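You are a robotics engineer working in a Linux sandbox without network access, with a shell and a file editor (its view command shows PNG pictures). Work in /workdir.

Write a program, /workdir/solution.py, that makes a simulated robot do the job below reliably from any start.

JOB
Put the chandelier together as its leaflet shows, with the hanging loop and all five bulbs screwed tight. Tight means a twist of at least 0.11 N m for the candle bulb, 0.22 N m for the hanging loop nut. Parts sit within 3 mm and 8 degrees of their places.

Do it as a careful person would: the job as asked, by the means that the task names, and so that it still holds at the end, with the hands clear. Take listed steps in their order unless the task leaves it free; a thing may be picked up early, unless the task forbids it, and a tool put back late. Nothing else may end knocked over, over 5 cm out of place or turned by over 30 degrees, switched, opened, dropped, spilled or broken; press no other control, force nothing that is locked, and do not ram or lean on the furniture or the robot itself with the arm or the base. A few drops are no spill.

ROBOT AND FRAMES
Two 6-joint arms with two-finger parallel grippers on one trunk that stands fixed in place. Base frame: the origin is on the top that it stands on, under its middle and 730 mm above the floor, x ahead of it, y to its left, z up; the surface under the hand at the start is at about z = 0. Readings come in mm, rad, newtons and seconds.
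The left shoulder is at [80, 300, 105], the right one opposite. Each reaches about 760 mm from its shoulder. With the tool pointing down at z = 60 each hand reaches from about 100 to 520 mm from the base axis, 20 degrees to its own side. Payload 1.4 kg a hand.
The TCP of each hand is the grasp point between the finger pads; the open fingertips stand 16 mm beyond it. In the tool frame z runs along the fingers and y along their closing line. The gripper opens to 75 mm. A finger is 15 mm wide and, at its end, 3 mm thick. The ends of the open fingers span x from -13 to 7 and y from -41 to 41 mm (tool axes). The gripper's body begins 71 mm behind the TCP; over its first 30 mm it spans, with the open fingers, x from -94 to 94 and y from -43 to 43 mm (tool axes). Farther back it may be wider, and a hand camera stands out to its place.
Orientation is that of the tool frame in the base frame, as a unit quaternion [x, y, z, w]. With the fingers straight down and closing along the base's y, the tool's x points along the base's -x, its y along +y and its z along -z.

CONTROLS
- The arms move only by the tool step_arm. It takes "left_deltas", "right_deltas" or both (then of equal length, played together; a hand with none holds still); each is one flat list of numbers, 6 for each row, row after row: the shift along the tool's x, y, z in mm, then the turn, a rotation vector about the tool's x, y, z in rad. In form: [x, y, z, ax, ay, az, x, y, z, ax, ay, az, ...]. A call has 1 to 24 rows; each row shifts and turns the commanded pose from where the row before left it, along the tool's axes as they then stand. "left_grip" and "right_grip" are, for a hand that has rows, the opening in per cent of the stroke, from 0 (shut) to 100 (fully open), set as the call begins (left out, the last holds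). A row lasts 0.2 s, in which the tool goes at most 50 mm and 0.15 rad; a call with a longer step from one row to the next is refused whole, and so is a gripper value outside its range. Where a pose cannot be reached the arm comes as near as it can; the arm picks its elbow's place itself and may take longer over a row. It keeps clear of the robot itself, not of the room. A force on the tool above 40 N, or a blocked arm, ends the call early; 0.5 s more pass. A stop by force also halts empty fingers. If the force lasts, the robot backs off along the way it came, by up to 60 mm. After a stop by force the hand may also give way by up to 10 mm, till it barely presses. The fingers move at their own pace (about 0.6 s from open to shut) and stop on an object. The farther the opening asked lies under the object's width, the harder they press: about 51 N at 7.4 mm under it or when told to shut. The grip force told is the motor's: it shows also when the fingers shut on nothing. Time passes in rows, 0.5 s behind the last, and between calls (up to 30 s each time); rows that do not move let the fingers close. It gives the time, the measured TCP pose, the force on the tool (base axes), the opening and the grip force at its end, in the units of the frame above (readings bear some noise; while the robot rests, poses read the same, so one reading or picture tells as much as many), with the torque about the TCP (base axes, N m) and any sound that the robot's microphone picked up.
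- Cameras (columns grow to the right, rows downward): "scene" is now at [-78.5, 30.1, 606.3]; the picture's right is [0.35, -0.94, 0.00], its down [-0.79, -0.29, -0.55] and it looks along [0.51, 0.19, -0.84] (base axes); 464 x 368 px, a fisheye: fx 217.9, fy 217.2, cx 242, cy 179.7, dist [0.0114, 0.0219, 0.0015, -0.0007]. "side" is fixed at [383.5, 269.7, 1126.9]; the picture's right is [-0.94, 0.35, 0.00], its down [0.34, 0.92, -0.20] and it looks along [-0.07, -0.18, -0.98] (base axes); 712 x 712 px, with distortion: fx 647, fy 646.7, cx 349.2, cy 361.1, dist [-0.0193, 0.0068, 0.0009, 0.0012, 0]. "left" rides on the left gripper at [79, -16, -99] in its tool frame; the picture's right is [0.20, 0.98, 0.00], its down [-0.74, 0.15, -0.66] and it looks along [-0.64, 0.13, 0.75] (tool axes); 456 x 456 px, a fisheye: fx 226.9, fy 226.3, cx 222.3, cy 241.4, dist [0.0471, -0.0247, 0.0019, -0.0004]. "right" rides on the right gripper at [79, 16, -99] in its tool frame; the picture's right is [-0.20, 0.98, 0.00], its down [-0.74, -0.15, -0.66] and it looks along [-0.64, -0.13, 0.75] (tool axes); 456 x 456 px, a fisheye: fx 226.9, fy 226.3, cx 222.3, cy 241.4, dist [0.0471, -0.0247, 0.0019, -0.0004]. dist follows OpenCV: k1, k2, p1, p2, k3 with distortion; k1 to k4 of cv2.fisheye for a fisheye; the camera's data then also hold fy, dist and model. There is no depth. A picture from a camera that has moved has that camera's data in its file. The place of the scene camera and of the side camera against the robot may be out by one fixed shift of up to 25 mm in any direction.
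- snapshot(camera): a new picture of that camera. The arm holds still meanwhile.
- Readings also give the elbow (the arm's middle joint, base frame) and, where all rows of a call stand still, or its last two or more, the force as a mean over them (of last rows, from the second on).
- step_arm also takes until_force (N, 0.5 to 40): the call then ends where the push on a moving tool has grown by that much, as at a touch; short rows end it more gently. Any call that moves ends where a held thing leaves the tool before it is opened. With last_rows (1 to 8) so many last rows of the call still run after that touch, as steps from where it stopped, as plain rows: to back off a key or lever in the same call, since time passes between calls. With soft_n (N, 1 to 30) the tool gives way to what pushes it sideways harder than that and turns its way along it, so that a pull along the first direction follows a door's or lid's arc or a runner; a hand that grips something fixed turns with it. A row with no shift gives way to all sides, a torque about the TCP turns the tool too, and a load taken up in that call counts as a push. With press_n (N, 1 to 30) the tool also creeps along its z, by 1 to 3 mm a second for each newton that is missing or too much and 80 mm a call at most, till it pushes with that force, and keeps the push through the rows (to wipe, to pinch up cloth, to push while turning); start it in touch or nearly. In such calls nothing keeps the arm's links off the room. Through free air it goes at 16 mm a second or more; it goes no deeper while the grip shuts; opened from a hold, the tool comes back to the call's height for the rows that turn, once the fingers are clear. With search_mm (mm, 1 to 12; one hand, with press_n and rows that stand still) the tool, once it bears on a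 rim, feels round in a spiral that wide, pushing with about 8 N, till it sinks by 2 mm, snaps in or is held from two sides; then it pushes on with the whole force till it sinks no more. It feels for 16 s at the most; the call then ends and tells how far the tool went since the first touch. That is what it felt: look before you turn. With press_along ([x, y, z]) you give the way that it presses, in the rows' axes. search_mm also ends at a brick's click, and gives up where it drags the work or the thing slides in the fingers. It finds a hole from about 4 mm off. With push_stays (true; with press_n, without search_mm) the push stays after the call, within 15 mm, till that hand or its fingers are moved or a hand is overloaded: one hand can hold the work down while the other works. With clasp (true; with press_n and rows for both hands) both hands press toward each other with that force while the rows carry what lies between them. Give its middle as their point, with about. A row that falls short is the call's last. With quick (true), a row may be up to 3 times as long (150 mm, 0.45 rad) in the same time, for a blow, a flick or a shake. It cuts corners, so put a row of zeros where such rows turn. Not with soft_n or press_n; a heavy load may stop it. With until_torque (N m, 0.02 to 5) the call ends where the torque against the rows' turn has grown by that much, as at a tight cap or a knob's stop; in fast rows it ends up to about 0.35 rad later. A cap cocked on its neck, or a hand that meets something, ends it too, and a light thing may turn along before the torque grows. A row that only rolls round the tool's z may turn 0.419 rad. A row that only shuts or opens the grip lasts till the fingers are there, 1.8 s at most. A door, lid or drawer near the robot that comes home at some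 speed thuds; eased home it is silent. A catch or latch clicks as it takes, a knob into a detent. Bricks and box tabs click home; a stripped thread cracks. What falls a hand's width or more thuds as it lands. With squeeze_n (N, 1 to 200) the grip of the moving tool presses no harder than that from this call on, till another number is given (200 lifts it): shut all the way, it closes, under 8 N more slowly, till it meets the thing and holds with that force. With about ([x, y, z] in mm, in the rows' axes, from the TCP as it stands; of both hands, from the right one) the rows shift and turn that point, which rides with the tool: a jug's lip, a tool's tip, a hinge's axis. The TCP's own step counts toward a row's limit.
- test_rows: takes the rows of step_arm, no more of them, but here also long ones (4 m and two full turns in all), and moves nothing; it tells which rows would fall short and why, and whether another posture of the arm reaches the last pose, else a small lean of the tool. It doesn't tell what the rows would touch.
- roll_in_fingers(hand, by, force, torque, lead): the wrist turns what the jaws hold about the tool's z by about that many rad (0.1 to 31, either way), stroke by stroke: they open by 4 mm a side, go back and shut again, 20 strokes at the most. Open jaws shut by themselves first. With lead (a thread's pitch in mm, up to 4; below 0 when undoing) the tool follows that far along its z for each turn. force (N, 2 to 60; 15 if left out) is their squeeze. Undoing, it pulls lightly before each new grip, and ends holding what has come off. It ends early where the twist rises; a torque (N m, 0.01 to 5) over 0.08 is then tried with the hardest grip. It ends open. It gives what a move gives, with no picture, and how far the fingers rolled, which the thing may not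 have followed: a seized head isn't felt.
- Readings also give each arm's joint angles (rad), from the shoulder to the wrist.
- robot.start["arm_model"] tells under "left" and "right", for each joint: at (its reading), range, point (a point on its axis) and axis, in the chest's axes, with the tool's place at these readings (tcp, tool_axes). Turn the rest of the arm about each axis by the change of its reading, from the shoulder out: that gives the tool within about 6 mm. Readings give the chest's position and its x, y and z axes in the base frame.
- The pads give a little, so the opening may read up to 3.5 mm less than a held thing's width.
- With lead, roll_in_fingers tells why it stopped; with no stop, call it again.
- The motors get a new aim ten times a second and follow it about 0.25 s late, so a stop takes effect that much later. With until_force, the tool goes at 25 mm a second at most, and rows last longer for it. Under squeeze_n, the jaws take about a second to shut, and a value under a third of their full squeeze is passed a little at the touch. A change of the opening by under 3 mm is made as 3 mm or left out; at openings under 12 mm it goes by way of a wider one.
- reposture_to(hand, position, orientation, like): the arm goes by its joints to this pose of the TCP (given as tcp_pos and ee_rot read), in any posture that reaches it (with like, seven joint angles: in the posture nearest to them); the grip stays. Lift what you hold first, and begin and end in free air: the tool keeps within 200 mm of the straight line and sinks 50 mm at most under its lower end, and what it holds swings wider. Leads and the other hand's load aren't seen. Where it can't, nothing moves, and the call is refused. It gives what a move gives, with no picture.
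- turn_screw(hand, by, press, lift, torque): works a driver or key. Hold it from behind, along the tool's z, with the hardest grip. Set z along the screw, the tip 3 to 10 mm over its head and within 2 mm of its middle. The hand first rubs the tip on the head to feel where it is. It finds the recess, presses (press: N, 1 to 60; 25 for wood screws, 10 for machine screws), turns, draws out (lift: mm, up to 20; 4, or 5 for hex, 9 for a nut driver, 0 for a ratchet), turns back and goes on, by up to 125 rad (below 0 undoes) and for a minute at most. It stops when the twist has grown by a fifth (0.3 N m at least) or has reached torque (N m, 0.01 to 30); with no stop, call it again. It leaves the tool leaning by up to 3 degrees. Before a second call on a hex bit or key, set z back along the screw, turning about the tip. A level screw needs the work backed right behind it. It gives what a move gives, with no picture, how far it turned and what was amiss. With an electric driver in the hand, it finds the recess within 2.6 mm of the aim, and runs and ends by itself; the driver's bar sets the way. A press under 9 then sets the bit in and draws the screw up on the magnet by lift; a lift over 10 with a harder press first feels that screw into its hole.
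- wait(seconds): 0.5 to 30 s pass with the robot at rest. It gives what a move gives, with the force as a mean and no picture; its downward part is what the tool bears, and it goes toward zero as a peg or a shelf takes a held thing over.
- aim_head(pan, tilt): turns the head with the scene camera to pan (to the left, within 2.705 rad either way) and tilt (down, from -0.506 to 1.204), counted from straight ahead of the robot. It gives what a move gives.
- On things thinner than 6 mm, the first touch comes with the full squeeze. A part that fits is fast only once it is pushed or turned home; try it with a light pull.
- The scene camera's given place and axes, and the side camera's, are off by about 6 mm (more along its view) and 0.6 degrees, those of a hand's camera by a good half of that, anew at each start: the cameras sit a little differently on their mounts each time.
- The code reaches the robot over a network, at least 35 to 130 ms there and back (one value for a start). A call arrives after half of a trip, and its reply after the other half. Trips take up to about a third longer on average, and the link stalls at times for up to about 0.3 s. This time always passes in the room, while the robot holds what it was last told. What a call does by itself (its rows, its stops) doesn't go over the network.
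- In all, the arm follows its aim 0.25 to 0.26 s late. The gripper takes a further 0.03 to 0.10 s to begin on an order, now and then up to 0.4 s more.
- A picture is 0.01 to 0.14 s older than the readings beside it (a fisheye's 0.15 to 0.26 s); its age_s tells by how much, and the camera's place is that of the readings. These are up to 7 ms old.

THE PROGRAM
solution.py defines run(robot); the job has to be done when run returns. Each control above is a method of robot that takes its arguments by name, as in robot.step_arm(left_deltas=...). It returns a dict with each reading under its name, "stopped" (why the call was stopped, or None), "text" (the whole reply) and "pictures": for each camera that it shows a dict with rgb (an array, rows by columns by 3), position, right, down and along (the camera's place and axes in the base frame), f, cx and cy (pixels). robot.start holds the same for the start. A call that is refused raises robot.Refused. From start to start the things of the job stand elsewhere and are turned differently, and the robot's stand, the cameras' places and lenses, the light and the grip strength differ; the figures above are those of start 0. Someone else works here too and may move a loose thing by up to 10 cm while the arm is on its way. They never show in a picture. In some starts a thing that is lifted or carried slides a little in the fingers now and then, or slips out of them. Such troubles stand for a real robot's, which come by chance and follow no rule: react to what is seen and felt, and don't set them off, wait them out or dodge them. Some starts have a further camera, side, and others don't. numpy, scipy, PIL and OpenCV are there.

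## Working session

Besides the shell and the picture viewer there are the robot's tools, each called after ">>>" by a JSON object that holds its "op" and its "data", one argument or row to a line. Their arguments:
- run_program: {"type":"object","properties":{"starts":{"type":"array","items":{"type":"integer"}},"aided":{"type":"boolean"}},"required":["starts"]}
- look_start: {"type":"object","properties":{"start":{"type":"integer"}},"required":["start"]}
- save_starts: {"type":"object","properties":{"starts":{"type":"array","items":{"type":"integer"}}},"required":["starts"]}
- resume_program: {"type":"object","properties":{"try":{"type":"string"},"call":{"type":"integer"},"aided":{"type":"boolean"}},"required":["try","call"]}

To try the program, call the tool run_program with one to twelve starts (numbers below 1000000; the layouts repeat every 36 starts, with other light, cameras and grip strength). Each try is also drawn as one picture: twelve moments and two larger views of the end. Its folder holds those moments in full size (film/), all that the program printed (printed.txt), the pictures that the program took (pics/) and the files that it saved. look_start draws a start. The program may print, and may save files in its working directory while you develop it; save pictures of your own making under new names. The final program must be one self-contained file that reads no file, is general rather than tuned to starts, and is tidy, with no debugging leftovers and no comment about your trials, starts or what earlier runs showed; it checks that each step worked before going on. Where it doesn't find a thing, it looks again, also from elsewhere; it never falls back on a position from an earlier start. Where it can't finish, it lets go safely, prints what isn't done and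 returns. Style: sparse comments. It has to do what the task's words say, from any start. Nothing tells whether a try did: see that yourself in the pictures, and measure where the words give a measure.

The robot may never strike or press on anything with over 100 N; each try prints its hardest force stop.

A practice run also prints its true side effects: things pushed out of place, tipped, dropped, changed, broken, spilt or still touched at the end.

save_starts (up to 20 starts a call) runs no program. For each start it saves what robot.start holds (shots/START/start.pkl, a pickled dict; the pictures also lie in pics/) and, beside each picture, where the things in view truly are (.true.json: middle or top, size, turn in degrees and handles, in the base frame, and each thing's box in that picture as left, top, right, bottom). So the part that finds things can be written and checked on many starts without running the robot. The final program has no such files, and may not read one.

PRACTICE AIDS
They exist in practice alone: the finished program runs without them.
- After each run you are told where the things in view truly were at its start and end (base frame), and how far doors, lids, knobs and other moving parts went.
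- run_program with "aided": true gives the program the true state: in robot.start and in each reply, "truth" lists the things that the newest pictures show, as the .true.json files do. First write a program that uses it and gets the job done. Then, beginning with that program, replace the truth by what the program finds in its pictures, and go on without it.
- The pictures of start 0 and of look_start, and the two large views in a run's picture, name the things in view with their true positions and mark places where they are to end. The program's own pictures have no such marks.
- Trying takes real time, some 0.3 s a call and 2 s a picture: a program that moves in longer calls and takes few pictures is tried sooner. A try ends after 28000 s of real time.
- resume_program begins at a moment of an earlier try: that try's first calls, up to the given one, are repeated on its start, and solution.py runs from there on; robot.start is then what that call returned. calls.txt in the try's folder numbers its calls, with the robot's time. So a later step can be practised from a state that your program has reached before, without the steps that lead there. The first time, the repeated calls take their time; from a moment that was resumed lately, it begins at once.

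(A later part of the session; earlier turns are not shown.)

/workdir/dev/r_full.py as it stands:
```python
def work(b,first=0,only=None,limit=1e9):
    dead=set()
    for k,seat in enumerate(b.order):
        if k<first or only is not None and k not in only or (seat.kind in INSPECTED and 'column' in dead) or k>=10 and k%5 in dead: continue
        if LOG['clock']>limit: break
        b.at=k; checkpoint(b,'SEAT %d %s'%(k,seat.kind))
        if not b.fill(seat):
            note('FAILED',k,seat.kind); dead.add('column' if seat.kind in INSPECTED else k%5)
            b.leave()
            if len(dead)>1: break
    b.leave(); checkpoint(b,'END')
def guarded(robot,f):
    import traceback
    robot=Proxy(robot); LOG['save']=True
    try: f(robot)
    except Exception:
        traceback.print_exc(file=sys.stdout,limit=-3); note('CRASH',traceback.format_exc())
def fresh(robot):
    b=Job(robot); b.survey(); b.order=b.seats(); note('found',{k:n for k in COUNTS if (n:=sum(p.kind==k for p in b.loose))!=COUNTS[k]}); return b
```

```bash
cd /workdir && sed -n 1,420p src/j_hands.py
```

```text
# ---------------------------------------------------------------- taking, placing and screwing

STANDOFF = 42.0
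FINE = np.array([0.35, 0.35, 1.0, 0.012, 0.012, 0.1])
COARSE = np.array([0.7, 0.7, 0.7, 0.03, 0.03, 0.03])

# How far aside a part may be when it is let into its seat.
LEEWAY = {"cup": 0.5, "sleeve": 0.5, "loop": 0.6, "bulb": 1.2}

# A moment that the joints' friction alone doesn't give, in N m.
RESISTING = 0.28


class Hands(Bench):

    def slide(self, arm, tool, speed=15.0, free=True):
        """Takes the tool straight to a pose."""
        line = arm.line(tool)
        self.make_room(arm, line, 2)
        done = arm.move(line, speed, free)
        self.est.set()
        if not done:
            raise Stuck(arm.reply["stopped"] or "the arm fell short")

    def settle(self, part):
        """Stands a part exactly upright on the top under it if it nearly is. Tells whether it was."""
        points = apply(part.pose, SKINS[part.kind])
        over = on_board(self.board, points)
        ground = BOARD_TOP * over.any()
        if part.kind == "cup" and abs(points[:, 2].min() - ground - 8) < 3:
            ground += 8
        if abs(part.axis[2]) < 0.994 or over.any() != over.all() or abs(points[:, 2].min() - ground) > 4:
            return False
        axis = UP * np.sign(part.axis[2])
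        part.pose = moved(part, part.pose, np.r_[0, 0, 0, np.cross(part.axis, axis)])
        part.pose = shift(0, 0, ground - apply(part.pose, SKINS[part.kind])[:, 2].min()) @ part.pose
        return True

    def close_in(self, arm, goal):
        """Corrects the open hand's pose by sight for as long as that helps. goal() gives the pose."""
        last = np.inf
        for _ in range(4):
            self.look(arm)
            error = offset(arm.tool, goal())
            size = norm(error / COARSE)
            note("grasp error", error)
            if size < 2.2 or 4.5 > size > 0.85 * last or not arm.adjust(arm.tool[:3, 3], error, COARSE, False):
                break
            last = size

    def approach(self, pick):
        """Brings the fingers to a part."""
        arm, part, est = pick.arm, pick.part, self.est
        part.pose = pick.pose
        est.follow(None)
        self.go(arm, shift(STANDOFF * pick.way_in) @ pick.pose @ pick.hold, pick.opening)
        est.follow(part, None, *(((2.5, 2.5, 0.5), 0.01) if self.settle(part) else (2.5, 0.1)))
        for distance in (14, 0):
            if not self.look(arm) and distance:
                raise Stuck(f"the {part.kind} isn't where it was")
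            note("take", distance, offset(pick.pose, part.pose))
            pick.pose = part.pose
            if distance and not pick.find_ways(self.things()):
                raise Stuck("no room to grip")
            self.slide(arm, shift(distance * pick.way_in) @ part.pose @ pick.hold, free=distance > 0)
        self.close_in(arm, lambda: part.pose @ pick.hold)

    def push(self, pick):
        arm, part = pick.arm, pick.part
        self.approach(pick)
        self.est.follow(None)
        self.slide(arm, shift(pick.push) @ arm.tool, 3, False)
        part.pose = shift(0.85 * pick.push) @ part.pose
        self.slide(arm, shift(-0.2 * pick.push) @ arm.tool, 8, False)
        self.let_go(arm, 1)
        self.take_stock(True)

    def take(self, pick):
        arm, part, est = pick.arm, pick.part, self.est
        self.approach(pick)
        arm.set_grip(0, GRIPS[part.kind].squeeze)
        note("width", arm.opening, pick.width)
        if abs(arm.opening - pick.width + 1) > 4:
            raise Stuck("the grip missed")
        self.loose.remove(part)
        part.pose = shift(-arm.tool[:3, 1] * apply(inverse(arm.tool) @ part.pose, part.shape.centre)[1]) @ part.pose
        est.follow(part, arm.side, 1.0, 0.06)
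        self.slide(arm, shift(STANDOFF * pick.way_up) @ arm.tool)
        self.check_hold(arm, [arm])
        note("in hand", untwist(inverse(pick.hold) @ inverse(part.pose) @ arm.tool))

    def holds(self, arm):
        return self.est.holder == arm.side and arm.opening > GRIPS[self.est.part.kind].widths.min() - 10

    def check_hold(self, arm, eyes, wary=False):
        """Looks at the held part, and finds it again if it has slid in the fingers. Tells whether it was made out."""
        part, views = self.est.part, [self.snap(eye) for eye in eyes]
        seen = [self.track(view) for view in views]
        if self.holds(arm) and (wary or min(view.share for view in views) < 0.33):
            things = self.things()
            score, found = best_fit(part.kind, slides(part, arm.tool), views, things)
            score *= bore_bonus(found, views, things) / bore_bonus(part, views, things)
            note("refind", [v.share for v in views], score_at(part, views, self.things()), score, untwist(inverse(arm.tool) @ found.pose @ inverse(part.pose) @ arm.tool))
            if score > max(score_at(part, views, things) + 0.05, LIKELY):
                part.pose = found.pose
                self.est.follow(part, arm.side, 1.0, 0.05)
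                seen = [self.track(view) for view in views]
        if not self.holds(arm):
            raise Stuck(f"the {part.kind} has slipped out")
        return any(seen)

    def let_go(self, arm, opening):
        """Opens the fingers and draws them back."""
        arm.set_grip(opening)
        way, _ = way_out(arm, arm.tool, self.things(), opening)
        self.slide(arm, shift(STANDOFF * way) @ arm.tool, 20)

    def watch(self, arm, target, tools):
        """Posts the other camera where it sees what this arm's own can't. Gives the arms that then see the target."""
        other = self.other(arm)
        sight = target - (tools[0] @ arm.mount)[:3, 3]
        things = self.things() + [t for q in arm.joints(np.array(tools))[0] for t in arm.body(q, 8)]
        tool = vantage(other, target, unit(np.cross(UP, sight)), things + arm.body(margin=8))
        route = tool is not None and other.route(other.joints(tool)[0], self.things(other))
        if not route:
            self.park(other)
            return [arm]
        if norm(offset(other.tool, tool)) > 1:
            other.move(route)
        note("watch", norm(target - (tool @ other.mount)[:3, 3]))
        return [other, arm]

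    def misfit(self, goal):
        """The shift and turn that bring the followed part to a pose, apart from a turn about its axis."""
        part = self.est.part
        return np.r_[goal[:3, 3] - part.pose[:3, 3], np.cross(part.axis, goal[:3, 2])]

    def height(self, seat):
        return -self.misfit(seat.pose())[2]

    def bring(self, arm, goal, speed, free):
        """Takes the held part straight to a pose."""
        part = self.est.part
        self.slide(arm, nudged(part.pose, self.misfit(goal)) @ inverse(part.pose) @ arm.tool, speed, free)

    def enter(self, arm, eyes, seat):
        """Lines the held part up with the mouth of its seat and lets it in, unless it has swung in the fingers."""
        est, pushes, tries, dither = self.est, 0, 0, EYE
        for count in range(36):
            if not self.check_hold(arm, eyes, count % 10 == 0 and len(eyes) > 1) and seat.depth:
                if not self.check_hold(arm, eyes):
                    raise Stuck("it can't be made out in the fingers")
            error = self.misfit(dither @ seat.mouth)
            height, aside, lean = -error[2], norm(error[:2]), norm(error[3:])
            note("enter", error[:3], error[3:5] * 1000, est.x[72:75])
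            if lean > 0.17:
                self.slide(arm, shift(0, 0, max(15 - height, 0)) @ arm.tool)
                return False
            if not seat.depth:
                self.bring(arm, seat.pose(-1), 8, False)
                return True
            if height < (-1.3 if seat.kind == "bulb" else -2.3) and aside < 2.5:
                return True
            tries += height < 5
            lined_up = height < 5 and aside < LEEWAY.get(seat.kind, 0.9) + 0.05 * tries and lean < 0.035 + 0.004 * tries
            if pushes == 1 or lined_up and not pushes:
                pushes += 1
                self.bring(arm, dither @ seat.pose(seat.depth - 5.5), 8, False)
                est.doubt_part(0.5, 0.03)
                est.doubt(self.frame, 0.5)
                continue
            if pushes:
                pushes, tries, dither = 0, 0, shift(*RANDOM.normal(0, 0.3, 2), 0)
            if height > 12:
                self.bring(arm, seat.pose(seat.depth + 7), 15, True)
            else:
                goal = dither @ seat.pose(seat.depth + np.clip(height, 2, 3))
                tries += 3 * (not arm.adjust(est.part.pose[:3, 3], self.misfit(goal), FINE, height > 1.5))
            est.doubt_part(0.05, 0.002)
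            est.doubt(self.frame, 0.02)
        raise Stuck("it doesn't go in")

    def hover(self, arm, seat):
        """Carries the held part to above its seat. Gives the arms that watch and the height at which to let go."""
        hold = inverse(self.est.part.pose) @ arm.tool
        cost, release = (x[0] for x in seat_efforts(arm, seat, hold[None], arm.opening + 2, self.things()))
        k = cost.argmin()
        if cost[k] == np.inf:
            raise Stuck("it is held the wrong way")
        tools = [seat.pose(height) @ HEADINGS[k] @ hold for height in (seat.depth + 20, release[k])]
        note("put on", cost[k], "release", release[k])
        self.go(arm, tools[0])
        self.est.doubt_part(0.4, 0.02)
        return self.watch(arm, seat.mouth[:3, 3], tools) if seat.base is self.frame else [arm], release[k]

    def put_on(self, arm, seat):
        """Lowers the held part onto its seat; gives the arms that watch."""
        est = self.est
        for _ in range(3):
            eyes, release = self.hover(arm, seat)
            if self.enter(arm, eyes, seat):
                break
        else:
            raise Stuck("it keeps swinging in the fingers")
        height = seat.depth
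        while height > release + 4:
            height = max(release, height - 45)
            self.bring(arm, seat.pose(height), 10, False)
            est.doubt_part(0.5, 0.03)
            est.doubt(self.frame, 1.0)
            seen = [self.look(eye) for eye in eyes]
            note("lower", height, self.misfit(seat.pose(height)) * [1, 1, 1, 1e3, 1e3, 0], seen, est.x[72:75])
        return eyes

    def put_down(self, arm, rest):
        est, part = self.est, self.est.part
        self.put_on(arm, rest)
        est.follow(None)
        self.loose.append(part)
        self.let_go(arm, widened(arm.opening + 2, WIDE))
        est.follow(part, None, 2.5, 0.15)
        if not self.look(arm):
            raise Stuck(f"the {part.kind} has rolled away")
        note("put down", offset(rest.pose(), part.pose))
        est.follow(None)

    def mount(self, arm, seat):
        """Puts the held part on the frame and sees that it has come home."""
        est, part = self.est, self.est.part
        eyes = self.put_on(arm, seat)
        if seat.screwed:
            return self.screw(arm, seat)
        self.fix(part, seat)
        self.let_go(arm, widened(arm.opening + 2, NARROW + 2))
        del est.mounted[part]
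        est.doubt(self.frame, 1.0)
        est.follow(part, "frame", (0.6, 0.6, 1.5), 0.03)
        seen = [self.look(eye) for eye in eyes]
        note("seated", self.misfit(seat.pose()), seen)
        if not any(seen) or norm(self.misfit(seat.pose())[:3]) > 2.8:
            raise Stuck("it hasn't come home")
        self.fix(part, seat)

    def fix(self, part, seat):
        self.est.follow(None)
        self.est.mounted[part] = seat.local @ turn(2, seat.spin(part))
        self.est.set()

    def swings(self, arm, seat, tilts, headings):
        """Tool poses for turning the followed part."""
        return seat.pose(max(self.height(seat), 0)) @ turn(2, headings) @ hold_at(THREADS[seat.kind].grip, tilts)

    def best_swing(self, arm, seat):
        """The longest clockwise stroke that an arm has on the followed part: its angle, tilt and first heading."""
        tilts, headings = np.radians(np.arange(20, 76, 5)), np.arange(72) * np.pi / 36
        tools = self.swings(arm, seat, tilts[:, None], headings)
        cost = effort(arm, tools, self.things() + self.other(arm).body(self.parking(self.other(arm))), 52)
        angles = swing_counts(cost < 4) * np.pi / 36
        if seat.kind == "loop":
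            # The fingers have to meet either the nut or both sides of the ring.
            angles[abs(abs(tools[..., :3, 1] @ self.est.part.pose[:3, 0]) - 0.56) < 0.23] = 0
        i, j = np.unravel_index((angles - 0.12 * np.minimum(cost, 99) - 0.1 * abs(tilts[:, None] - 0.85)).argmax(), cost.shape)
        return angles[i, j], tilts[i], headings[j]

    def regrip(self, arm, seat, may_swap):
        """Takes a new hold for turning; gives the arm that has it."""
        est, opening = self.est, 54
        options = {a: self.best_swing(a, seat) for a in self.arms.values() if a is arm or may_swap}
        new = max(options, key=lambda a: options[a][0] * (1.35 if a is arm else 1))
        angle, tilt, heading = options[new]
        note("regrip", new.side, np.degrees(options[new]))
        if angle < 0.3:
            raise Stuck("no room to turn it")
        way = None
        if arm:
            arm.set_grip(opening)
            self.thread_on(seat, 0)
            now = inverse(seat.pose()) @ arm.tool
            first = np.arctan2(-now[2, 0], -now[2, 2]), heading - (heading - np.arctan2(-now[0, 1], now[1, 1]) + 1.5) % (2 * np.pi) + 1.5
            way = self.swings(arm, seat, *np.linspace(first, (tilt, heading), 20).T)
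        if new is arm and effort(arm, way[2:], self.things(arm), opening).max() < np.inf:
            arm.move(arm.joints(way)[0], 13)
        else:
            tool = self.swings(new, seat, tilt, heading)
            self.loose.append(est.part)
            try:
                if arm:
                    self.let_go(arm, opening)
                self.park(self.other(new))
                way, _ = way_out(new, tool, self.things(), opening)
                self.go(new, shift(STANDOFF * way) @ tool, opening)
            finally:
                self.loose.remove(est.part)
            for distance in (14, 0):
                self.look(new)
                self.slide(new, shift(distance * way) @ self.swings(new, seat, tilt, heading))
        est.doubt(self.frame, 0.5)
        self.close_in(new, lambda: self.swings(new, seat, tilt, heading))
        new.set_grip(0, self.squeeze(seat))
        note("width", new.opening)
        if new.opening < 15:
            raise Stuck(f"the {seat.kind} has come off")
        return new

    def squeeze(self, seat):
        return THREADS[seat.kind].squeeze if self.height(seat) < 3 else GRIPS[seat.kind].squeeze

    def room_to_turn(self, arm, seat):
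        axis, angles = seat.pose(), np.arange(1, 40) * 0.08
        cost = effort(arm, axis @ turn(2, -angles) @ inverse(axis) @ arm.tool, self.things(arm), arm.opening + 4)
        return 0.08 * np.argmax(np.r_[cost, 99] > 6)

    def thread_on(self, seat, turned):
        """Reckons where the followed part is on its thread after a turn."""
        part, thread, height = self.est.part, THREADS[seat.kind], self.height(seat)
        height = min(max(height - thread.lead * turned, min(height, 0)), thread.start)
        part.pose = seat.pose(height) @ turn(2, seat.spin(part) - turned)
        self.est.follow(part, "frame", (0.25, 0.25, 0.4), (0.012, 0.012, 0.15))

    def stroke(self, arm, seat, angle, speed, sink, steer=0, **options):
        """Turns the gripped part clockwise. Gives the moment read at the end, or None if it was stopped."""
        start, before, axis = arm.tool, self.frame.pose, seat.pose()
        share = np.linspace(0, 1, int(angle / 0.12) + 2)[1:]
        drift = np.outer(share, steer - THREADS[seat.kind].lead * angle * UP) - sink * UP
        tools = shift(drift) @ axis @ turn(2, -angle * share) @ inverse(axis) @ start
        done = arm.move(arm.joints(tools)[0], speed, False, **options)
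        turned = -offset(start, arm.tool)[5]
        self.thread_on(seat, turned)
        self.est.doubt(self.frame, 3.0)
        seen = self.look(arm)
        note("stroke", done, "%.0f/%.0f" % (np.degrees(turned), np.degrees(angle)), "height", self.height(seat), "dragged",
             -np.degrees(offset(before, self.frame.pose)[5]), seen, self.misfit(seat.pose())[:2], self.est.x[72:75], arm.reply[arm.side + "_moment"][2], arm.opening)
        return arm.reply[arm.side + "_moment"][2] if done else None

    def screw(self, arm, seat):
        """Turns the followed part home and tightens it. arm holds it, if any does."""
        est, thread = self.est, THREADS[seat.kind]
        self.thread_on(seat, 0)
        if arm:
            self.park(self.other(arm))
        if self.stand is None:
            self.stand = self.frame.pose
        first, total, moment, slips = self.height(seat), 0.0, 0.0, 0
        while slips < 3 and (moment or 0) < thread.tight:
            room = self.room_to_turn(arm, seat) if arm and arm.opening > 15 else 0
            if room < 0.25:
                arm = self.regrip(arm, seat, arm is None or total > 2.5)
                room = max(self.room_to_turn(arm, seat), 0.25)
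            height, counted, stood = self.height(seat), first - thread.lead * total, self.frame.pose
            if counted < height - 5:
                raise Stuck("the thread doesn't take")
            free = (np.clip(counted, height - 1.5, height) - thread.near) / thread.lead
            if free > 0.3 and moment is not None and moment < RESISTING:
                # The soft arm drags the frame about, so each stroke leans back toward where it stood.
                angle, strayed = min(room, free), offset(self.stand @ seat.local, seat.pose())[:3]
                steer = -strayed * angle / max(4, norm(strayed) / 2.5)
                moment = self.stroke(arm, seat, angle, 13, 0.5 if total else 1.5, steer, until_torque=0.45)
            else:
                if arm.squeeze < self.squeeze(seat):
                    arm.set_grip(0, self.squeeze(seat))
                angle = min(room, 0.16 if (moment or 0) > 0.2 else 0.33)
                moment = self.stroke(arm, seat, angle, 3, thread.press + 8 * slips)
                slips += (moment or 0) > RESISTING and offset(self.frame.pose, stood)[5] > 0.05
            total += angle
        if self.height(seat) > 2.8:
            raise Stuck("it jams on its thread")
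        self.fix(est.part, seat)
        self.let_go(arm, 54)
```

```bash
cd /workdir && cat src/i_bench.py src/l_job.py src/m_run.py
```

```text
# ---------------------------------------------------------------- looking round

# Survey poses: reach from the shoulder, bearing toward the middle, height, tilt, roll and turn of the lean.
HIGH_VIEWS = [(230, 45, 290, 42, 0, 0), (330, 15, 300, 50, 0, 30), (330, 15, 300, 50, 75, 0), (330, 50, 310, 50, -50, -25)]
LOW_VIEWS = [(200, 60, 175, 12, 0, 0), (200, 20, 170, 5, 0, 0), (200, -20, 170, 5, 0, 0), (200, -55, 170, 5, 0, 0),
             (350, -20, 180, 18, 0, 0), (350, 10, 200, 25, 0, 0), (400, -10, 200, 30, 86, 0), (280, 10, 200, 20, -86, 0)]
FAR_VIEWS = [(430, 5, 220, 35, 0, 0), (430, -30, 200, 30, 0, 0), (420, 35, 320, 55, 0, 0)]
PARKED = [(220, -15, 280, 42, 0, 0), (220, -70, 280, 42, 0, 0)]


def survey_pose(side, reach, bearing, height, tilt, roll, lean):
    bearing, roll, lean = -SIDES[side] * np.radians([bearing, roll, lean])
    point = shoulder(side) * [1, 1, 0] + [reach * np.cos(bearing), reach * np.sin(bearing), height]
    return tool_pose(point, bearing + lean, np.radians(tilt), roll)


class Bench:
    """What the robot knows of the work top, and how it looks and gets about there."""

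    def __init__(self, robot):
        self.arms = {side: Arm(robot, side) for side in SIDES}
        self.est = Estimate(self.arms)
        self.frame, self.board = self.est.frame, self.est.board
        self.loose, self.guesses, self.furniture, self.stand = [], [], [], None
        for side in SIDES:
            view = View(robot.start["pictures"][side])
            self.tint(self.arms[side], view)
            self.est.find_mount(side, view)
        self.robot_things = [Thing(MAST, EYE, margin=8)] + [
            Thing(STAND, shift(shoulder(side) * [1, 1, 0]), margin=3) for side in SIDES]

    def other(self, arm):
        return self.arms["left" if arm.side == "right" else "right"]

    def things(self, arm=None, without=None):
        """All that an arm has to keep clear of."""
        out = self.robot_things + self.furniture + self.loose + self.guesses + list(self.est.mounted)
        if self.board in self.est.landmarks:
            out += [self.frame, *self.est.jig, *(Thing(shape, self.board.pose) for shape in NEIGHBOUR)]
        elif self.est.landmarks:
            out += [self.frame, *(Thing(shape, shift(self.frame.pose[:3, 3] - (25, 40, 0))) for shape in NEIGHBOUR)]
        if arm:
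            out += self.other(arm).body(margin=22)
        return [t for t in out if t is not without]

    def allow_touch(self, depth):
        """Lets the fingers graze the board and the loose parts."""
        for thing in (*self.loose, *self.est.jig):
            thing.margin = {"slab": -1.5 - depth, "peg": -depth / 4}.get(thing.kind, -depth)

    def cargo(self, arm):
        part = self.est.part
        return apply(inverse(arm.tool) @ part.pose, SKINS[part.kind][::2]) if self.est.holder == arm.side else ()

    def go(self, arm, tool, opening=None):
        """Takes the tool to a pose round all that is in the way."""
        goal, room = arm.joints(tool)
        if room < 0:
            raise Stuck("out of reach")
        self.make_room(arm, [arm.posture, goal])
        route = arm.route(goal, self.things(arm), self.cargo(arm), opening)
        if route is None and self.park(self.other(arm), goal):
            route = arm.route(goal, self.things(arm), self.cargo(arm), opening)
        if route is None:
            raise Stuck("no free way")
        options = {} if opening is None else {arm.side + "_grip": 100 * opening / STROKE}
        if not arm.move(route, 30 if self.est.holder == arm.side else 42, **options):
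            raise Stuck(arm.reply["stopped"] or "the arm fell short")
        self.est.set()

    def make_room(self, arm, postures, margin=25):
        if arm.gap(postures, self.other(arm).body()) < margin:
            self.park(self.other(arm), postures)

    @staticmethod
    def parking(arm, spot=PARKED[0]):
        return arm.joints(survey_pose(arm.side, *spot))[0]

    def park(self, arm, coming=()):
        """Takes an arm away from the other one and from the postures that this is coming to. Tells whether it moved."""
        other, goal = self.other(arm), self.parking(arm)
        if other.gap(np.append(other.posture, coming), arm.body(goal)) < AMPLE:
            goal = self.parking(arm, PARKED[1])
        route = abs(goal - arm.posture).max() > 0.15 and arm.route(goal, self.things(arm), self.cargo(arm))
        return bool(route) and arm.move(route)

    def snap(self, arm):
        view = arm.snap()
        view.other_arm = self.other(arm).body()
        self.est.travel(arm.side)
        self.est.pose_view(view)
        self.tint(arm, view)
        return view

    @staticmethod
    def tint(arm, view):
        """Gives a view its camera's colour of the work top."""
        if len(arm.woods) < 12 and (wood := view.wood_colour()) is not None:
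            arm.woods.append(wood)
        view.wood = np.median(arm.woods, 0) if arm.woods else USUAL_WOOD

    def track(self, view):
        """Takes in a picture. Tells whether it shows the followed part where it was thought to be."""
        est, others = self.est, self.loose + self.furniture

        def lacks(fit, shape, least, points):
            share, count = fit.support(shape)
            return share < least and count > points

        fit = est.trial(view, others)
        if lacks(fit, FRAME, 0.42, 100) or lacks(fit, BOARD, 0.2, 150):
            before = est.x.copy(), est.cov.copy()
            for remedy in range(3):
                est.doubt_arm(view.side, 5 * (remedy == 0))
                est.doubt(self.frame, 10 * (remedy == 1))
                if remedy == 2:
                    self.seek_frame(view)
                again = est.trial(view, others)
                note("retry", remedy, fit.support(FRAME), again.support(FRAME), fit.support(BOARD), again.support(BOARD))
                if again.support(FRAME)[0] > 0.45 or again.support()[0] > fit.support()[0] + 0.15:
                    fit = again
                    break
            else:
                est.cov = before[1]
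                est.set(before[0])
                est.pose_view(view)
                return False
        if est.part and est.holder not in SIDES and lacks(fit, est.part.shape, 0.36 if est.part.kind == "loop" else 0.3, 25):
            before = est.cov.copy()
            est.doubt_part(*(((0.2, 0.2, 2), (0.01, 0.01, 0.35)) if est.holder == "frame" else (5, 0.25)))
            again = est.trial(view, others)
            note("retry part", fit.support(est.part.shape), again.support(est.part.shape))
            (share, count), (better, left) = fit.support(est.part.shape), again.support(est.part.shape)
            if better > max(share + 0.13, 0.36) and left > 0.6 * count:
                fit = again
            else:
                est.cov = before
        est.accept(view, fit)
        record(self, view, fit)
        view.share = fit.support(est.part.shape)[0] if est.part else 0
        return view.share > 0.27 or view.share > 0.17 and coloured(est.part, [view], [*others, *est.jig]) > 0.55

    def look(self, arm):
        return self.track(self.snap(arm))

    def seek_frame(self, view):
        plan = Plan([view], np.array([18.0, 45, 75, 110, 140]))
        spots = plan_points(0)
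        allowed = (spots[..., 0] > 170) & (spots[..., 0] < 620) & (abs(spots[..., 1]) < 380)
        place = plan.best_place(FRAME, [BRONZE, BLACK], BOARD_TOP, np.arange(18) * np.pi / 45, allowed, (8, 20))
        if self.frame in self.est.landmarks:
            known = self.est.x[Estimate.PLACES["frame"]][2]
            place[2] = known + wrap((place[2] - known) * 5) / 5
        self.est.put(self.frame, place, 20)
        self.stand = None

    def survey_views(self, poses, scatter=0.0):
        for arm in self.arms.values():
            for pose in poses:
                tool = survey_pose(arm.side, *(pose + scatter * RANDOM.normal(0, (25, 8, 4, 2, 8, 8))))
                q, room = arm.joints(tool)
                if room > 0.01 and arm.clearance(q, self.things(arm), STROKE)[0] > 20:
                    with suppress(Stuck):
                        self.go(arm, tool, STROKE)
                        yield self.snap(arm)
            self.park(arm)

    def recall(self, views):
        """Goes through earlier pictures again."""
        now = {side: (arm.q, arm.strain, arm.opening) for side, arm in self.arms.items()}
        for view in views:
            arm = self.arms[view.side]
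            arm.q, arm.strain, arm.opening = view.state
            view.wood = np.median(arm.woods, 0)
            self.est.travel(view.side)
            self.track(view)
        for side, arm in self.arms.items():
            arm.q, arm.strain, arm.opening = now[side]
            self.est.travel(side)

    def survey(self):
        """Calibrates the arms on the frame and the board, and finds the parts."""
        for arm in self.arms.values():
            raised = arm.joints(shift(0, 0, 25) @ arm.tool)[0]
            arm.move([raised, self.parking(arm)])
        views = []
        for view in itertools.chain(self.survey_views(HIGH_VIEWS), self.survey_views(LOW_VIEWS)):
            if not views:
                self.seek_frame(view)
            self.track(view)
            views.append(view)
        self.furniture = [find_leaflet(views, [self.frame])]
        self.furniture[0].margin = 10
        plan = Plan(views, np.array([24.0]), [self.frame])
        near = norm(plan_points(0) - self.frame.pose[:3, 3], axis=-1) < 200
        self.est.put(self.board, plan.best_place(BOARD, [PINE], BOARD_TOP, np.linspace(-0.3, 0.3, 31), near), 4)
        self.recall(views)
        self.find_loose(views, False)
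        if self.missing():
            self.take_stock(False)

    def missing(self):
        return COUNTS - Counter(part.kind for part in (*self.loose, *self.est.mounted))

    def close_ups(self, target):
        """Two pictures of a spot from different sides."""
        self.est.follow(None)
        arm, views = self.arms["left" if target[1] > 0 else "right"], []
        self.park(self.other(arm))
        for side in (-0.8, 0.8):
            across = apply(turn(2, side), unit((target - shoulder(arm.side)) * [1, 1, 0]))
            tool = vantage(arm, target + 10 * UP, across, self.things(arm), (120, 160, 220), (0.7, 1.2, 2))
            if tool is not None:
                self.go(arm, tool, STROKE)
                views.append(self.snap(arm))
                self.track(views[-1])
        return views

    def take_stock(self, tumbled):
        """Looks over the work top anew for the parts that aren't on the frame."""
        self.est.follow(None)
        views = list(self.survey_views(LOW_VIEWS + FAR_VIEWS, 1.0))
        self.recall(views)
        self.find_loose(views, tumbled)

    def find_loose(self, views, tumbled):
        """Keeps the loose parts that still show in these views, and searches for the others."""
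        known = [self.frame, *self.furniture, *self.est.mounted]
        for part in list(self.loose):
            others = [*known, *self.est.jig, *(p for p in self.loose if p is not part)]
            score, found = best_fit(part.kind, [part.pose], nearest_views(views, part.centre, others, 4), others)
            part.pose = found.pose
            if score < 0.33:
                self.loose.remove(part)
        sure, self.guesses = find_parts(views, self.board, self.missing(), known + self.loose, tumbled, SURE)
        self.loose += sure
        for guess in self.guesses[:8]:
            if self.missing()[guess.kind] and is_apart(guess, self.loose):
                with suppress(Stuck):
                    views = views + self.close_ups(guess.centre)
                self.loose += find_parts(views, self.board, self.missing(), known + self.loose, tumbled, SURE)[0]
        self.guesses = []
        if self.missing():
            self.loose += find_parts(views, self.board, self.missing(), known + self.loose, tumbled, LIKELY)[0]


# ---------------------------------------------------------------- the job

ATTEMPTS = 8
INSPECTED = (*COLUMN, "loop")


class Job(Hands):

    def seats(self):
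        """The places of the parts, in the leaflet's order."""
        out, z = [], HUB_TOP
        for kind in INSPECTED:
            out.append(Seat(kind, self.frame, shift(0, 0, z), STEM_TOP - z))
            z += SKINS[kind][:, 2].max()
        spots = [apply(turn(2, k * 0.4 * np.pi), (ARM_SPAN, 0, 0)) for k in range(5)]
        spots.sort(key=lambda p: -apply(self.frame.pose, p)[0])
        for kind, z in (("cup", COLLAR_TOP), ("sleeve", COLLAR_TOP + 2.7), ("bulb", SOCKET_TOP - 11)):
            out += [Seat(kind, self.frame, shift(x, y, z), SOCKET_TOP - z) for x, y, _ in spots]
        return out

    def inspect(self, part):
        """Makes out from close by how a part lies."""
        views, others = self.close_ups(part.centre), self.things(without=part)
        if not views:
            return
        score, found = make_out(part, views, others)
        note("inspect", part.kind, score, offset(part.pose, found.pose), np.degrees(np.arccos(found.axis[2])))
        if score < 0.22:
            self.loose.remove(part)
            raise Stuck(f"the {part.kind} isn't where it was")
        part.pose = found.pose

    def find_on(self, seat):
        """Looks whether a part is on its seat already, and if so follows it."""
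        views = self.close_ups(apply(seat.pose(), SHAPES[seat.kind].centre))
        spins = turn(2, np.arange(4 if seat.kind == "loop" else 1) * np.pi / 4)
        poses = [seat.pose(height) @ R for height in np.arange(0, seat.depth, 7) for R in spins]
        score, part = best_fit(seat.kind, poses, views, self.things())
        note("find on", score, offset(seat.pose(), part.pose))
        if score > 0.22 + angle_between(part.axis, UP) and norm(offset(seat.pose(), part.pose)[:2]) < 4:
            self.est.follow(part, "frame", 0.5, 0.02)
            return part
        return None

    def free_hands(self):
        """Puts down what is held and takes both hands out of the way."""
        est = self.est
        for arm in self.arms.values():
            if self.holds(arm):
                self.set_aside(arm)
        est.follow(None)
        for arm in self.arms.values():
            opening = max(arm.opening, min(arm.opening + 14, STROKE), 40)
            if arm.clearance(arm.posture, self.things(), opening)[0] < 20 or arm.grip == 0:
                self.let_go(arm, opening)
        for arm in self.arms.values():
            self.park(arm)

    def set_aside(self, arm):
        part = self.est.part
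        hold, points = inverse(part.pose) @ arm.tool, apply(part.pose, SKINS[part.kind])
        if lift := next((h for h in range(0, 150, 10) if self.frame.distance(points + h * UP).min() > 5), 0):
            self.slide(arm, shift(0, 0, lift) @ arm.tool, 10, False)
        for gap in (0, 5, 12, 25):
            rests = [Seat(part.kind, self.board, shift(0, 0, gap) @ r.local, r.depth) for r in Planner(self).rests(part)]
            costs = [seat_efforts(arm, rest, hold[None], arm.opening + 2, self.things())[0].min() for rest in rests]
            if min(costs, default=np.inf) < np.inf:
                return self.put_down(arm, rests[np.argmin(costs + RANDOM.uniform(0, 1, len(costs)))])
        raise Stuck("no place to put it down")

    def leave(self):
        """Frees the hands; if that fails, lowers what is held as far as it goes and lets go there."""
        try:
            self.free_hands()
        except Stuck:
            for arm in filter(self.holds, self.arms.values()):
                qs, room = arm.joints(shift(0, 0, -np.arange(0, 400, 4)) @ arm.tool)
                free = (room > 0) & (arm.clearance(qs, self.things(arm), cargo=self.cargo(arm)) > 2)
                arm.move(qs[:max(free.argmin(), 1)], 15, False)
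            self.est.follow(None)
            for arm in self.arms.values():
                arm.set_grip(STROKE)
                self.park(arm)

    def next_pick(self, seat, detours, scatter):
        parts = [p for p in self.loose if p.kind == seat.kind]
        if not parts:
            raise Stuck(f"no {seat.kind} in sight")
        if seat.kind in INSPECTED:
            self.inspect(parts[0])
        for depth in (0, 3, 6):
            self.allow_touch(depth)
            if pick := Planner(self).choose(seat, detours, scatter):
                note("PICK", pick.part.kind, pick.arm.side, pick.cost, "direct" if pick.seat is seat else "relay" if pick.seat else "push", depth,
                     pick.part.centre, np.degrees(np.arctan2(-pick.hold[2, 0], -pick.hold[2, 2])))
                return pick
        raise Stuck("no way to grip it and put it on")

    def fetch(self, seat, scatter=0):
        """Gets a part onto a seat, by way of other places if need be. Scatter varies the choice of grip."""
        for detours in (True, True, True, False, False):
            try:
                pick = self.next_pick(seat, detours, scatter)
                (self.take if pick.seat else self.push)(pick)
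            finally:
                self.allow_touch(0)
            if pick.seat is seat:
                return self.mount(pick.arm, seat)
            if pick.seat:
                self.put_down(pick.arm, pick.seat)
        raise Stuck("no good grip")

    def fill(self, seat):
        """Tells whether the seat could be filled."""
        for attempt in range(ATTEMPTS):
            try:
                if attempt:
                    self.free_hands()
                    if part := self.find_on(seat):
                        self.finish(part, seat)
                        return True
                    self.take_stock(True)
                self.fetch(seat, np.clip(attempt - 1, 0, 2) * 2)
                return True
            except Stuck as trouble:
                print(f"{seat.kind}: {trouble}")
                note("TROUBLE", trouble)
        return False

    def finish(self, part, seat):
        """Brings home a part that is on its seat already."""
        if seat.screwed:
            return self.screw(None, seat)
        if self.height(seat) > 2.8:
            self.est.follow(None)
            self.loose.append(part)
            return self.fetch(seat)
        self.fix(part, seat)


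def run(robot):
    job = Job(robot)
    job.survey()
    seats = job.seats()
    while seats and job.fill(seats[0]):
        seats.pop(0)
    job.leave()
    if seats:
        print("Not done:", ", ".join(f"{count} x {kind}" for kind, count in Counter(s.kind for s in seats).items()))
    else:
        print("The chandelier is put together.")
```

```bash
cd /workdir && cat dev/lg dev/lf; cat dev/hooks.py; cat dev/r_a.py; cat dev/mk.sh; ls runs | tail -20
```

```text
#!/bin/bash
# lg run start first last
awk -v a=$3 -v b=$4 '{n=substr($1,2)+0; if(n>=a&&n<=b)print}' /workdir/runs/$(printf %03d $1)_start$2/log.txt | sed -E 's/ +/ /g; s/np\.(True|False)_/\1/g' | cut -c1-${5:-130}
#!/bin/bash
/workdir/dev/lg $1 $2 $3 $4 400 | grep -v -E "guess|${5:-zzz}" | sed -E 's/np.float64\(([0-9]\...?)[0-9]*\)/\1/g' | cut -c1-135
# development hooks: appended after the source
import pickle,io,time,os,sys
np.set_printoptions(precision=2,suppress=True,linewidth=170)
LOG=dict(calls=0,views=0,clock=0,t0=time.process_time())
def note(*a):
    def f(x):
        if isinstance(x,(float,np.floating)): return '%.2f'%x
        if isinstance(x,tuple): return '('+' '.join(map(f,x))+')'
        return str(x)
    line=' '.join([f"[{LOG['calls']} {LOG['clock']:.0f}s]",*map(f,a)])
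    with open('log.txt','a') as out: print(line,file=out)
    if a[0] in ('FAILED',): print(line,flush=True)
def _static():
    out={}
    def add(name,s):
        out[name]=s
        if isinstance(s,Group):
            for i,(m,_,_) in enumerate(s.members): add(f'{name}.{i}',m)
    for k,v in list(globals().items()):
        if isinstance(v,(Lathe,Tube,Block,Group)) and k.isupper(): add(k,v)
    for k,v in SHAPES.items(): add('S'+k,v)
    for k,v in FINGERS.items(): add(f'F{k}',v)
    return out
STATIC=_static(); IDS={id(v):k for k,v in STATIC.items()}
class _P(pickle.Pickler):
    def persistent_id(s,o):
        if isinstance(o,Proxy): return 'robot'
        if isinstance(o,type) and globals().get(o.__name__) is o and o.__module__==Thing.__module__: return 'C:'+o.__name__
        return IDS.get(id(o))
def dump(o,path):
    with open(path,'wb') as f: _P(f).dump(o)
def undump(path,robot=None):
    class U(pickle.Unpickler):
        def persistent_load(s,k): return robot if k=='robot' else globals()[k[2:]] if k.startswith('C:') else STATIC[k]
    with open(path,'rb') as f: return U(f).load()
def slim(view):
    v=View.__new__(View); v.__dict__={k:x for k,x in view.__dict__.items() if k!='chances'}; return v
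def start_no(): return int(os.getcwd().split('start')[-1].split('_')[0])
def record(bench,view,fit):
    if not LOG.get('save'): return
    est=bench.est; LOG['views']+=1; n=LOG['calls']
    v=slim(view); v.rgb=cv2.imencode('.png',view.rgb)[1]
    sup={k:fit.support(s) for k,s in (('frame',FRAME),('board',BOARD),('part',est.part.shape if est.part else HUB))}
    with open('views%03d.pkl'%(LOG['views']//80),'ab') as f: _P(f).dump(dict(n=n,view=v,part=est.part,frame=est.frame,mounted=list(est.mounted),loose=bench.loose,sup=sup,x=est.x))
class Proxy:
    def __init__(s,robot): s._r=robot; s.start=robot.start; s.Refused=robot.Refused
    def __getattr__(s,name):
        f=getattr(s._r,name)
        def call(**k):
            r=f(**k); LOG['calls']+=1; LOG['clock']=r.get('clock',LOG['clock'])
            if name!='snapshot':
                with open('texts.txt','a') as out: print(LOG['calls'],name,{a:b for a,b in k.items() if 'deltas' not in a},r.get('text'),file=out)
            if r.get('stopped'): note('STOPPED',name,r['stopped'])
            for l in r.get('text','').splitlines():
                if name!='snapshot' and not l.startswith(('left_','right_','clock','chest','head')) and 'joints allow' not in l and not l.startswith('stop'): note('TEXT',l[:200])
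            return r
        return call
def _key(r): return '%.1f %s'%(r['clock'],np.round(r['right_joint angles'][:2]+r['left_joint angles'][:2],2).tolist())
def checkpoint(job,label=''):
    for a in job.arms.values(): a.reply={k:v for k,v in a.reply.items() if k!='pictures'}
    dump(job,f"ck_{LOG['calls']}.pkl"); note('checkpoint',label,'cpu %.0f'%(time.process_time()-LOG['t0']))
def resume(robot,*options):
    """options: (run, call, clock); the one whose clock fits is taken"""
    run,call,_=min(options,key=lambda o:abs(o[2]-robot.start['clock'])); print('resumed',run,call,robot.start['clock'])
    LOG['calls']=call; b=undump(f'/workdir/runs/{run}/ck_{call}.pkl',robot)
    fixup(b,run)
    return b
def fixup(b,run):
    b.__dict__.setdefault('stand',None); b.__dict__.setdefault('guesses',[])
    for a in b.arms.values(): a.__dict__.setdefault('unsure',np.zeros(6,bool)); a.__dict__.setdefault('squeeze',200); a.__dict__.setdefault('shunned',[])
    if int(run[:3])<20:
        for p in b.loose:
            if p.kind=='loop': p.pose=p.pose@turn(2,-np.pi/2)
        for k,t in enumerate(b.est.jig): t.kind='peg' if k else 'slab'
    return b
_move=Arm.move
def _traced(self,postures,speed=40.0,free=True,**o):
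    p0,a0,b0=self.posture,self.aim.copy(),self.band.copy(); n=LOG['calls']; r=_move(self,postures,speed,free,**o); g=np.array(postures[-1])
    e=offset(self.base@forward(self.side,g),self.tool); f=lambda x:' '.join('%5.0f'%v for v in x*1000)
    with open('moves.txt','a') as out: print('%4d %s v%2.0f %s| q %s | go %s | miss %s | lag %s | band %s | mm %s'%(LOG['calls'],self.side[0],speed,'F' if free else 'c',' '.join('%5.2f'%v for v in g),f(g-p0),f(self.posture-g),f(self.aim-self.q),' '.join('%2.0f'%v for v in b0*1000),e[:3].round(1)),self.reply.get(self.side+'_ft_force'),file=out)
    return r
Arm.move=_traced
def run(robot):
    global ATTEMPTS; ATTEMPTS=4
    guarded(robot,lambda r: work(fresh(r)))
#!/bin/sh
# dev build: source + hooks + the given run() file
cd /workdir && cat src/*.py dev/hooks.py dev/r_full.py "$1" > solution.py && python3 -m py_compile solution.py && rm -rf __pycache__
024_start40
024_start41
024_start42
024_start43
024_start44
024_start45
024_start46
024_start47
025_start38
026_start38
027_start29
028_start48
028_start49
028_start50
028_start51
028_start52
028_start53
028_start54
028_start55
029_start48
```

```bash
cd /workdir && dev/lf 28 50 1270 1320; awk '$1>=1275 && $1<=1315' runs/028_start50/moves.txt | cut -c1-260
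```

```text
[1270 2360s] grasp error [-0.54 0.78 -1.4 -0. -0. -0.02]
[1272 2362s] grasp error [-0.69 -0.51 -2.02 0.01 -0.01 -0.01]
[1273 2364s] width 33.10
[1275 2368s] stroke True 19/19 height 1.42 dragged -0.02 True [ 0.07 -0.03] [404.05 103. 0.02] 0.13 33.10
[1277 2372s] stroke True 19/19 height 1.31 dragged 0.16 True [-0.03 0.09] [403.7 102.91 0.02] 0.13 33.10
[1279 2377s] stroke True 19/19 height 1.24 dragged 0.09 True [0.01 0.02] [403.6 102.88 0.02] 0.16 33.10
[1281 2381s] stroke True 18/19 height 1.12 dragged -0.02 True [ 0.01 -0.01] [403.91 102.99 0.02] 0.12 33.10
[1283 2385s] stroke True 19/19 height 1.03 dragged -0.04 True [-0.12 -0.21] [403.64 102.63 0.02] 0.13 33.10
[1285 2389s] stroke True 19/19 height 0.89 dragged -0.11 True [ 0.03 -0.02] [403.87 102.77 0.02] 0.12 33.10
[1285 2389s] regrip left [120. 50. 45.]
[1288 2396s] grasp error [-0.8 2. -0.76 0. 0. 0. ]
[1290 2397s] grasp error [ 0.74 -0.67 -1.67 -0. -0. -0.01]
[1291 2399s] width 32.60
[1293 2403s] stroke True 18/19 height 0.62 dragged 0.05 True [0.07 0.02] [403.38 103.52 0.02] 0.27 32.50
[1295 2406s] stroke True 8/9 height 0.61 dragged -0.07 True [ 0.03 -0. ] [403.83 103.13 0.02] 0.34 32.50
[1297 2409s] stroke True 7/9 height 0.65 dragged 0.16 True [-0.03 0.06] [403.49 103.19 0.02] 0.89 32.60
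[1299 2413s] checkpoint SEAT 18 bulb cpu 748
[1299 2413s] PICK bulb right 1.89 direct 0 [ 581.42 -263.17 16.42] 90.00
[1301 2417s] retry part (0.16 103) (0.78 99)
[1301 2417s] take 14 [18.89 -2.7 -0.04 -0.01 -0.05 -0.37]
[1303 2420s] take 0 [-0.54 0.47 2.11 0.02 -0. 0. ]
[1305 2422s] grasp error [-15.37 -10.77 -25.96 -0.01 0.07 -0.02]
[1307 2423s] grasp error [-15.69 -10.2 -26.24 -0.03 0.07 -0.02]
[1309 2425s] retry part (0.29 108) (0.73 106)
[1309 2425s] grasp error [-15.54 -11.2 -27.05 -0.02 0.08 -0.02]
[1311 2426s] retry part (0.15 110) (0.73 108)
[1311 2426s] grasp error [-10.47 -12.18 -23.97 -0.08 0.11 0. ]
[1313 2431s] width 0.00 35.00
[1313 2431s] TROUBLE the grip missed
1276 l v 3 c| q -0.33 -0.10  0.30 -0.99  0.35  0.33 | go    83  -117   145  -198  -271  -355 | miss    -2    -3     4    -4     4     3 | lag    11   -18    18   -24   -20   -20 | band  9  9 22 28 16 17 | mm [-0.4 -0.2  0. ] [5.4, -4.5, 4.8]
1278 l v 3 c| q -0.22 -0.15  0.36 -1.06  0.03  0.03 | go   109   -44    52   -68  -325  -302 | miss    -2    -3     4    -4     5     6 | lag    11   -17    18   -24   -21   -23 | band  9  9 22 28 16 17 | mm [-0.1 -0.1  0.1] [5.6, -3.6, 3.3]
1280 l v 3 c| q -0.11 -0.12  0.33 -1.02 -0.30 -0.26 | go   113    30   -34    43  -332  -297 | miss     1    -7     7   -12     2     7 | lag     8    27   -29    41   -18   -24 | band  9  9 22 28 16 17 | mm [0.6 0.5 1.4] [-5.6, -2.1, -0.1]
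1282 l v 3 c| q -0.01 -0.02  0.21 -0.87 -0.59 -0.60 | go    92   105  -125   169  -292  -340 | miss    -0    -2     4    -6    -1     5 | lag    10    24   -27    35   -15   -22 | band  9  9 22 28 16 17 | mm [ 0.  -0.4  0. ] [-7.6, -3.8, -0.1]
1284 l v 3 c| q  0.04  0.16 -0.01 -0.54 -0.80 -1.03 | go    55   181  -234   333  -203  -431 | miss    -0    -3     6    -7     2     7 | lag    10    27   -28    35   -18   -23 | band  9  9 22 28 16 17 | mm [-0.2  0.  -0.5] [-7.5, -5.2, 0.6]
1287 l v13 F| q -0.46  0.20 -0.06 -0.46  0.82  1.12 | go  -513    41   -52    73  1624  2143 | miss    -3     3    -4     5     1     5 | lag    -9    23   -20    26    16    14 | band  9  9 22 28 16 17 | mm [-0.1 -1.1  0.1] [-5.1, 6.8, -4.8]
1289 l v12 c| q -0.46  0.20 -0.07 -0.46  0.82  1.13 | go     4     0     0     8     0     7 | miss    -0     6   -13    19     1    13 | lag    10    18    -8     9    14     4 | band  9  9 22 28 16 16 | mm [-0.6  0.1  0.9] [-5.6, 4.8, -4.5]
1292 l v 3 c| q -0.42  0.01  0.18 -0.81  0.64  0.70 | go    47  -197   259  -368  -176  -450 | miss    -2     3    -3     8    13    23 | lag    11   -25    24   -36   -29   -39 | band  9  9 22 28 16 16 | mm [-0.3  0.6 -0.1] [5.8, -6.3, 4.3]
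1294 l v 3 c| q -0.38 -0.06  0.27 -0.92  0.53  0.54 | go    37   -69    86  -121  -123  -185 | miss    -4     0     1     0    12    17 | lag    12   -21    21   -28   -28   -33 | band  9  9 22 28 16 16 | mm [ 0.  -0.   0.1] [3.7, -6.2, 3.9]
1296 l v 3 c| q -0.34 -0.11  0.33 -1.01  0.39  0.39 | go    45   -52    63   -86  -142  -166 | miss    -7     5    -5     9    24    49 | lag    16   -26    27   -36   -40   -65 | band  9  9 22 28 16 16 | mm [ 0.1 -0.8 -0.2] [4.2, -8.2, 3.9]
1299 l v20 F| q -0.34 -0.09  0.15 -0.85  0.40  0.39 | go     1    18  -183   165    -0    -0 | miss     3     0     1     4    -7    -3 | lag     8    20   -22    26   -16   -22 | band  9  9 22 28 16 16 | mm [-0.7  0.4 -1.2] [-5.8, 0.8, -5.8]
1300 r v42 F| q  0.03  0.88 -0.72 -0.33 -0.11 -1.46 | go   276  1371  -828    -8   -87 -1437 | miss    30    45  -122    50    -1     6 | lag    -6     0    95   -60   -20   -15 | band  7  7 17 20 20 12 | mm [ 9.5 16.1 11.5] [-14.1, -1.6, -2.6]
1302 r v15 F| q  0.05  0.84 -0.55 -0.46 -0.20 -1.85 | go    -2   -81   306  -191   -82  -402 | miss    11    28   -89    31     6     3 | lag    -2   -48    94   -43   -23   -14 | band  4  4 15 23 20 12 | mm [11.6  7.8 12. ] [13.5, -0.1, 0.8]
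1304 r v15 c| q  0.04  0.85 -0.52 -0.51 -0.18 -1.85 | go   -23   -17   119   -66    14    10 | miss    16    -2   -79    15     6     2 | lag   -20   -31    97   -40    14    11 | band  4  7 17 25 21 13 | mm [15.2 10.5 25.1] [9.7, 1.7, 3.8]
1306 r v12 c| q  0.04  0.85 -0.51 -0.51 -0.17 -1.85 | go   -18     0    84   -16     0     0 | miss    12    -8   -67    -1    16     2 | lag   -24   -22    93   -31     2    11 | band  4  7 17 25 21 13 | mm [16.6 10.  25.6] [11.4, 1.3, 3.9]
1308 r v12 c| q  0.04  0.84 -0.50 -0.53 -0.18 -1.85 | go    -9     0    83   -15   -26     0 | miss     9    -2   -77     7    25     2 | lag   -21   -19   103   -38   -46    11 | band  4  7 17 25 21 13 | mm [16.9 10.1 25.7] [11.3, 1.7, 5.4]
1310 r v12 c| q  0.04  0.84 -0.49 -0.54 -0.18 -1.85 | go   -14     0    87   -19   -16     0 | miss     3     0   -72    13    -1     1 | lag   -15   -19    98   -45   -28    11 | band  4  7 17 25 21 13 | mm [15.   2.2 22.1] [6.3, 0.5, 1.8]
1312 r v12 c| q  0.04  0.84 -0.48 -0.56 -0.25 -1.83 | go     0     0    79   -37   -70    19 | miss     1     2   -78    16    -1     2 | lag   -17   -19   103   -49   -24    12 | band  4  7 17 25 21 13 | mm [15.4  1.  22.7] [7.4, 1.2, 2.8]
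1315 r v20 F| q  0.04  0.85 -0.73 -0.39 -0.26 -1.83 | go     0    13  -189   177    -0    -0 | miss    13    35  -120    57    -5    -3 | lag    -3    -1    92   -18   -16   -10 | band  4  7 17 25 21 13 | mm [ 8.3  6.7 16.2] [-14.2, -1.8, -4.7]
```

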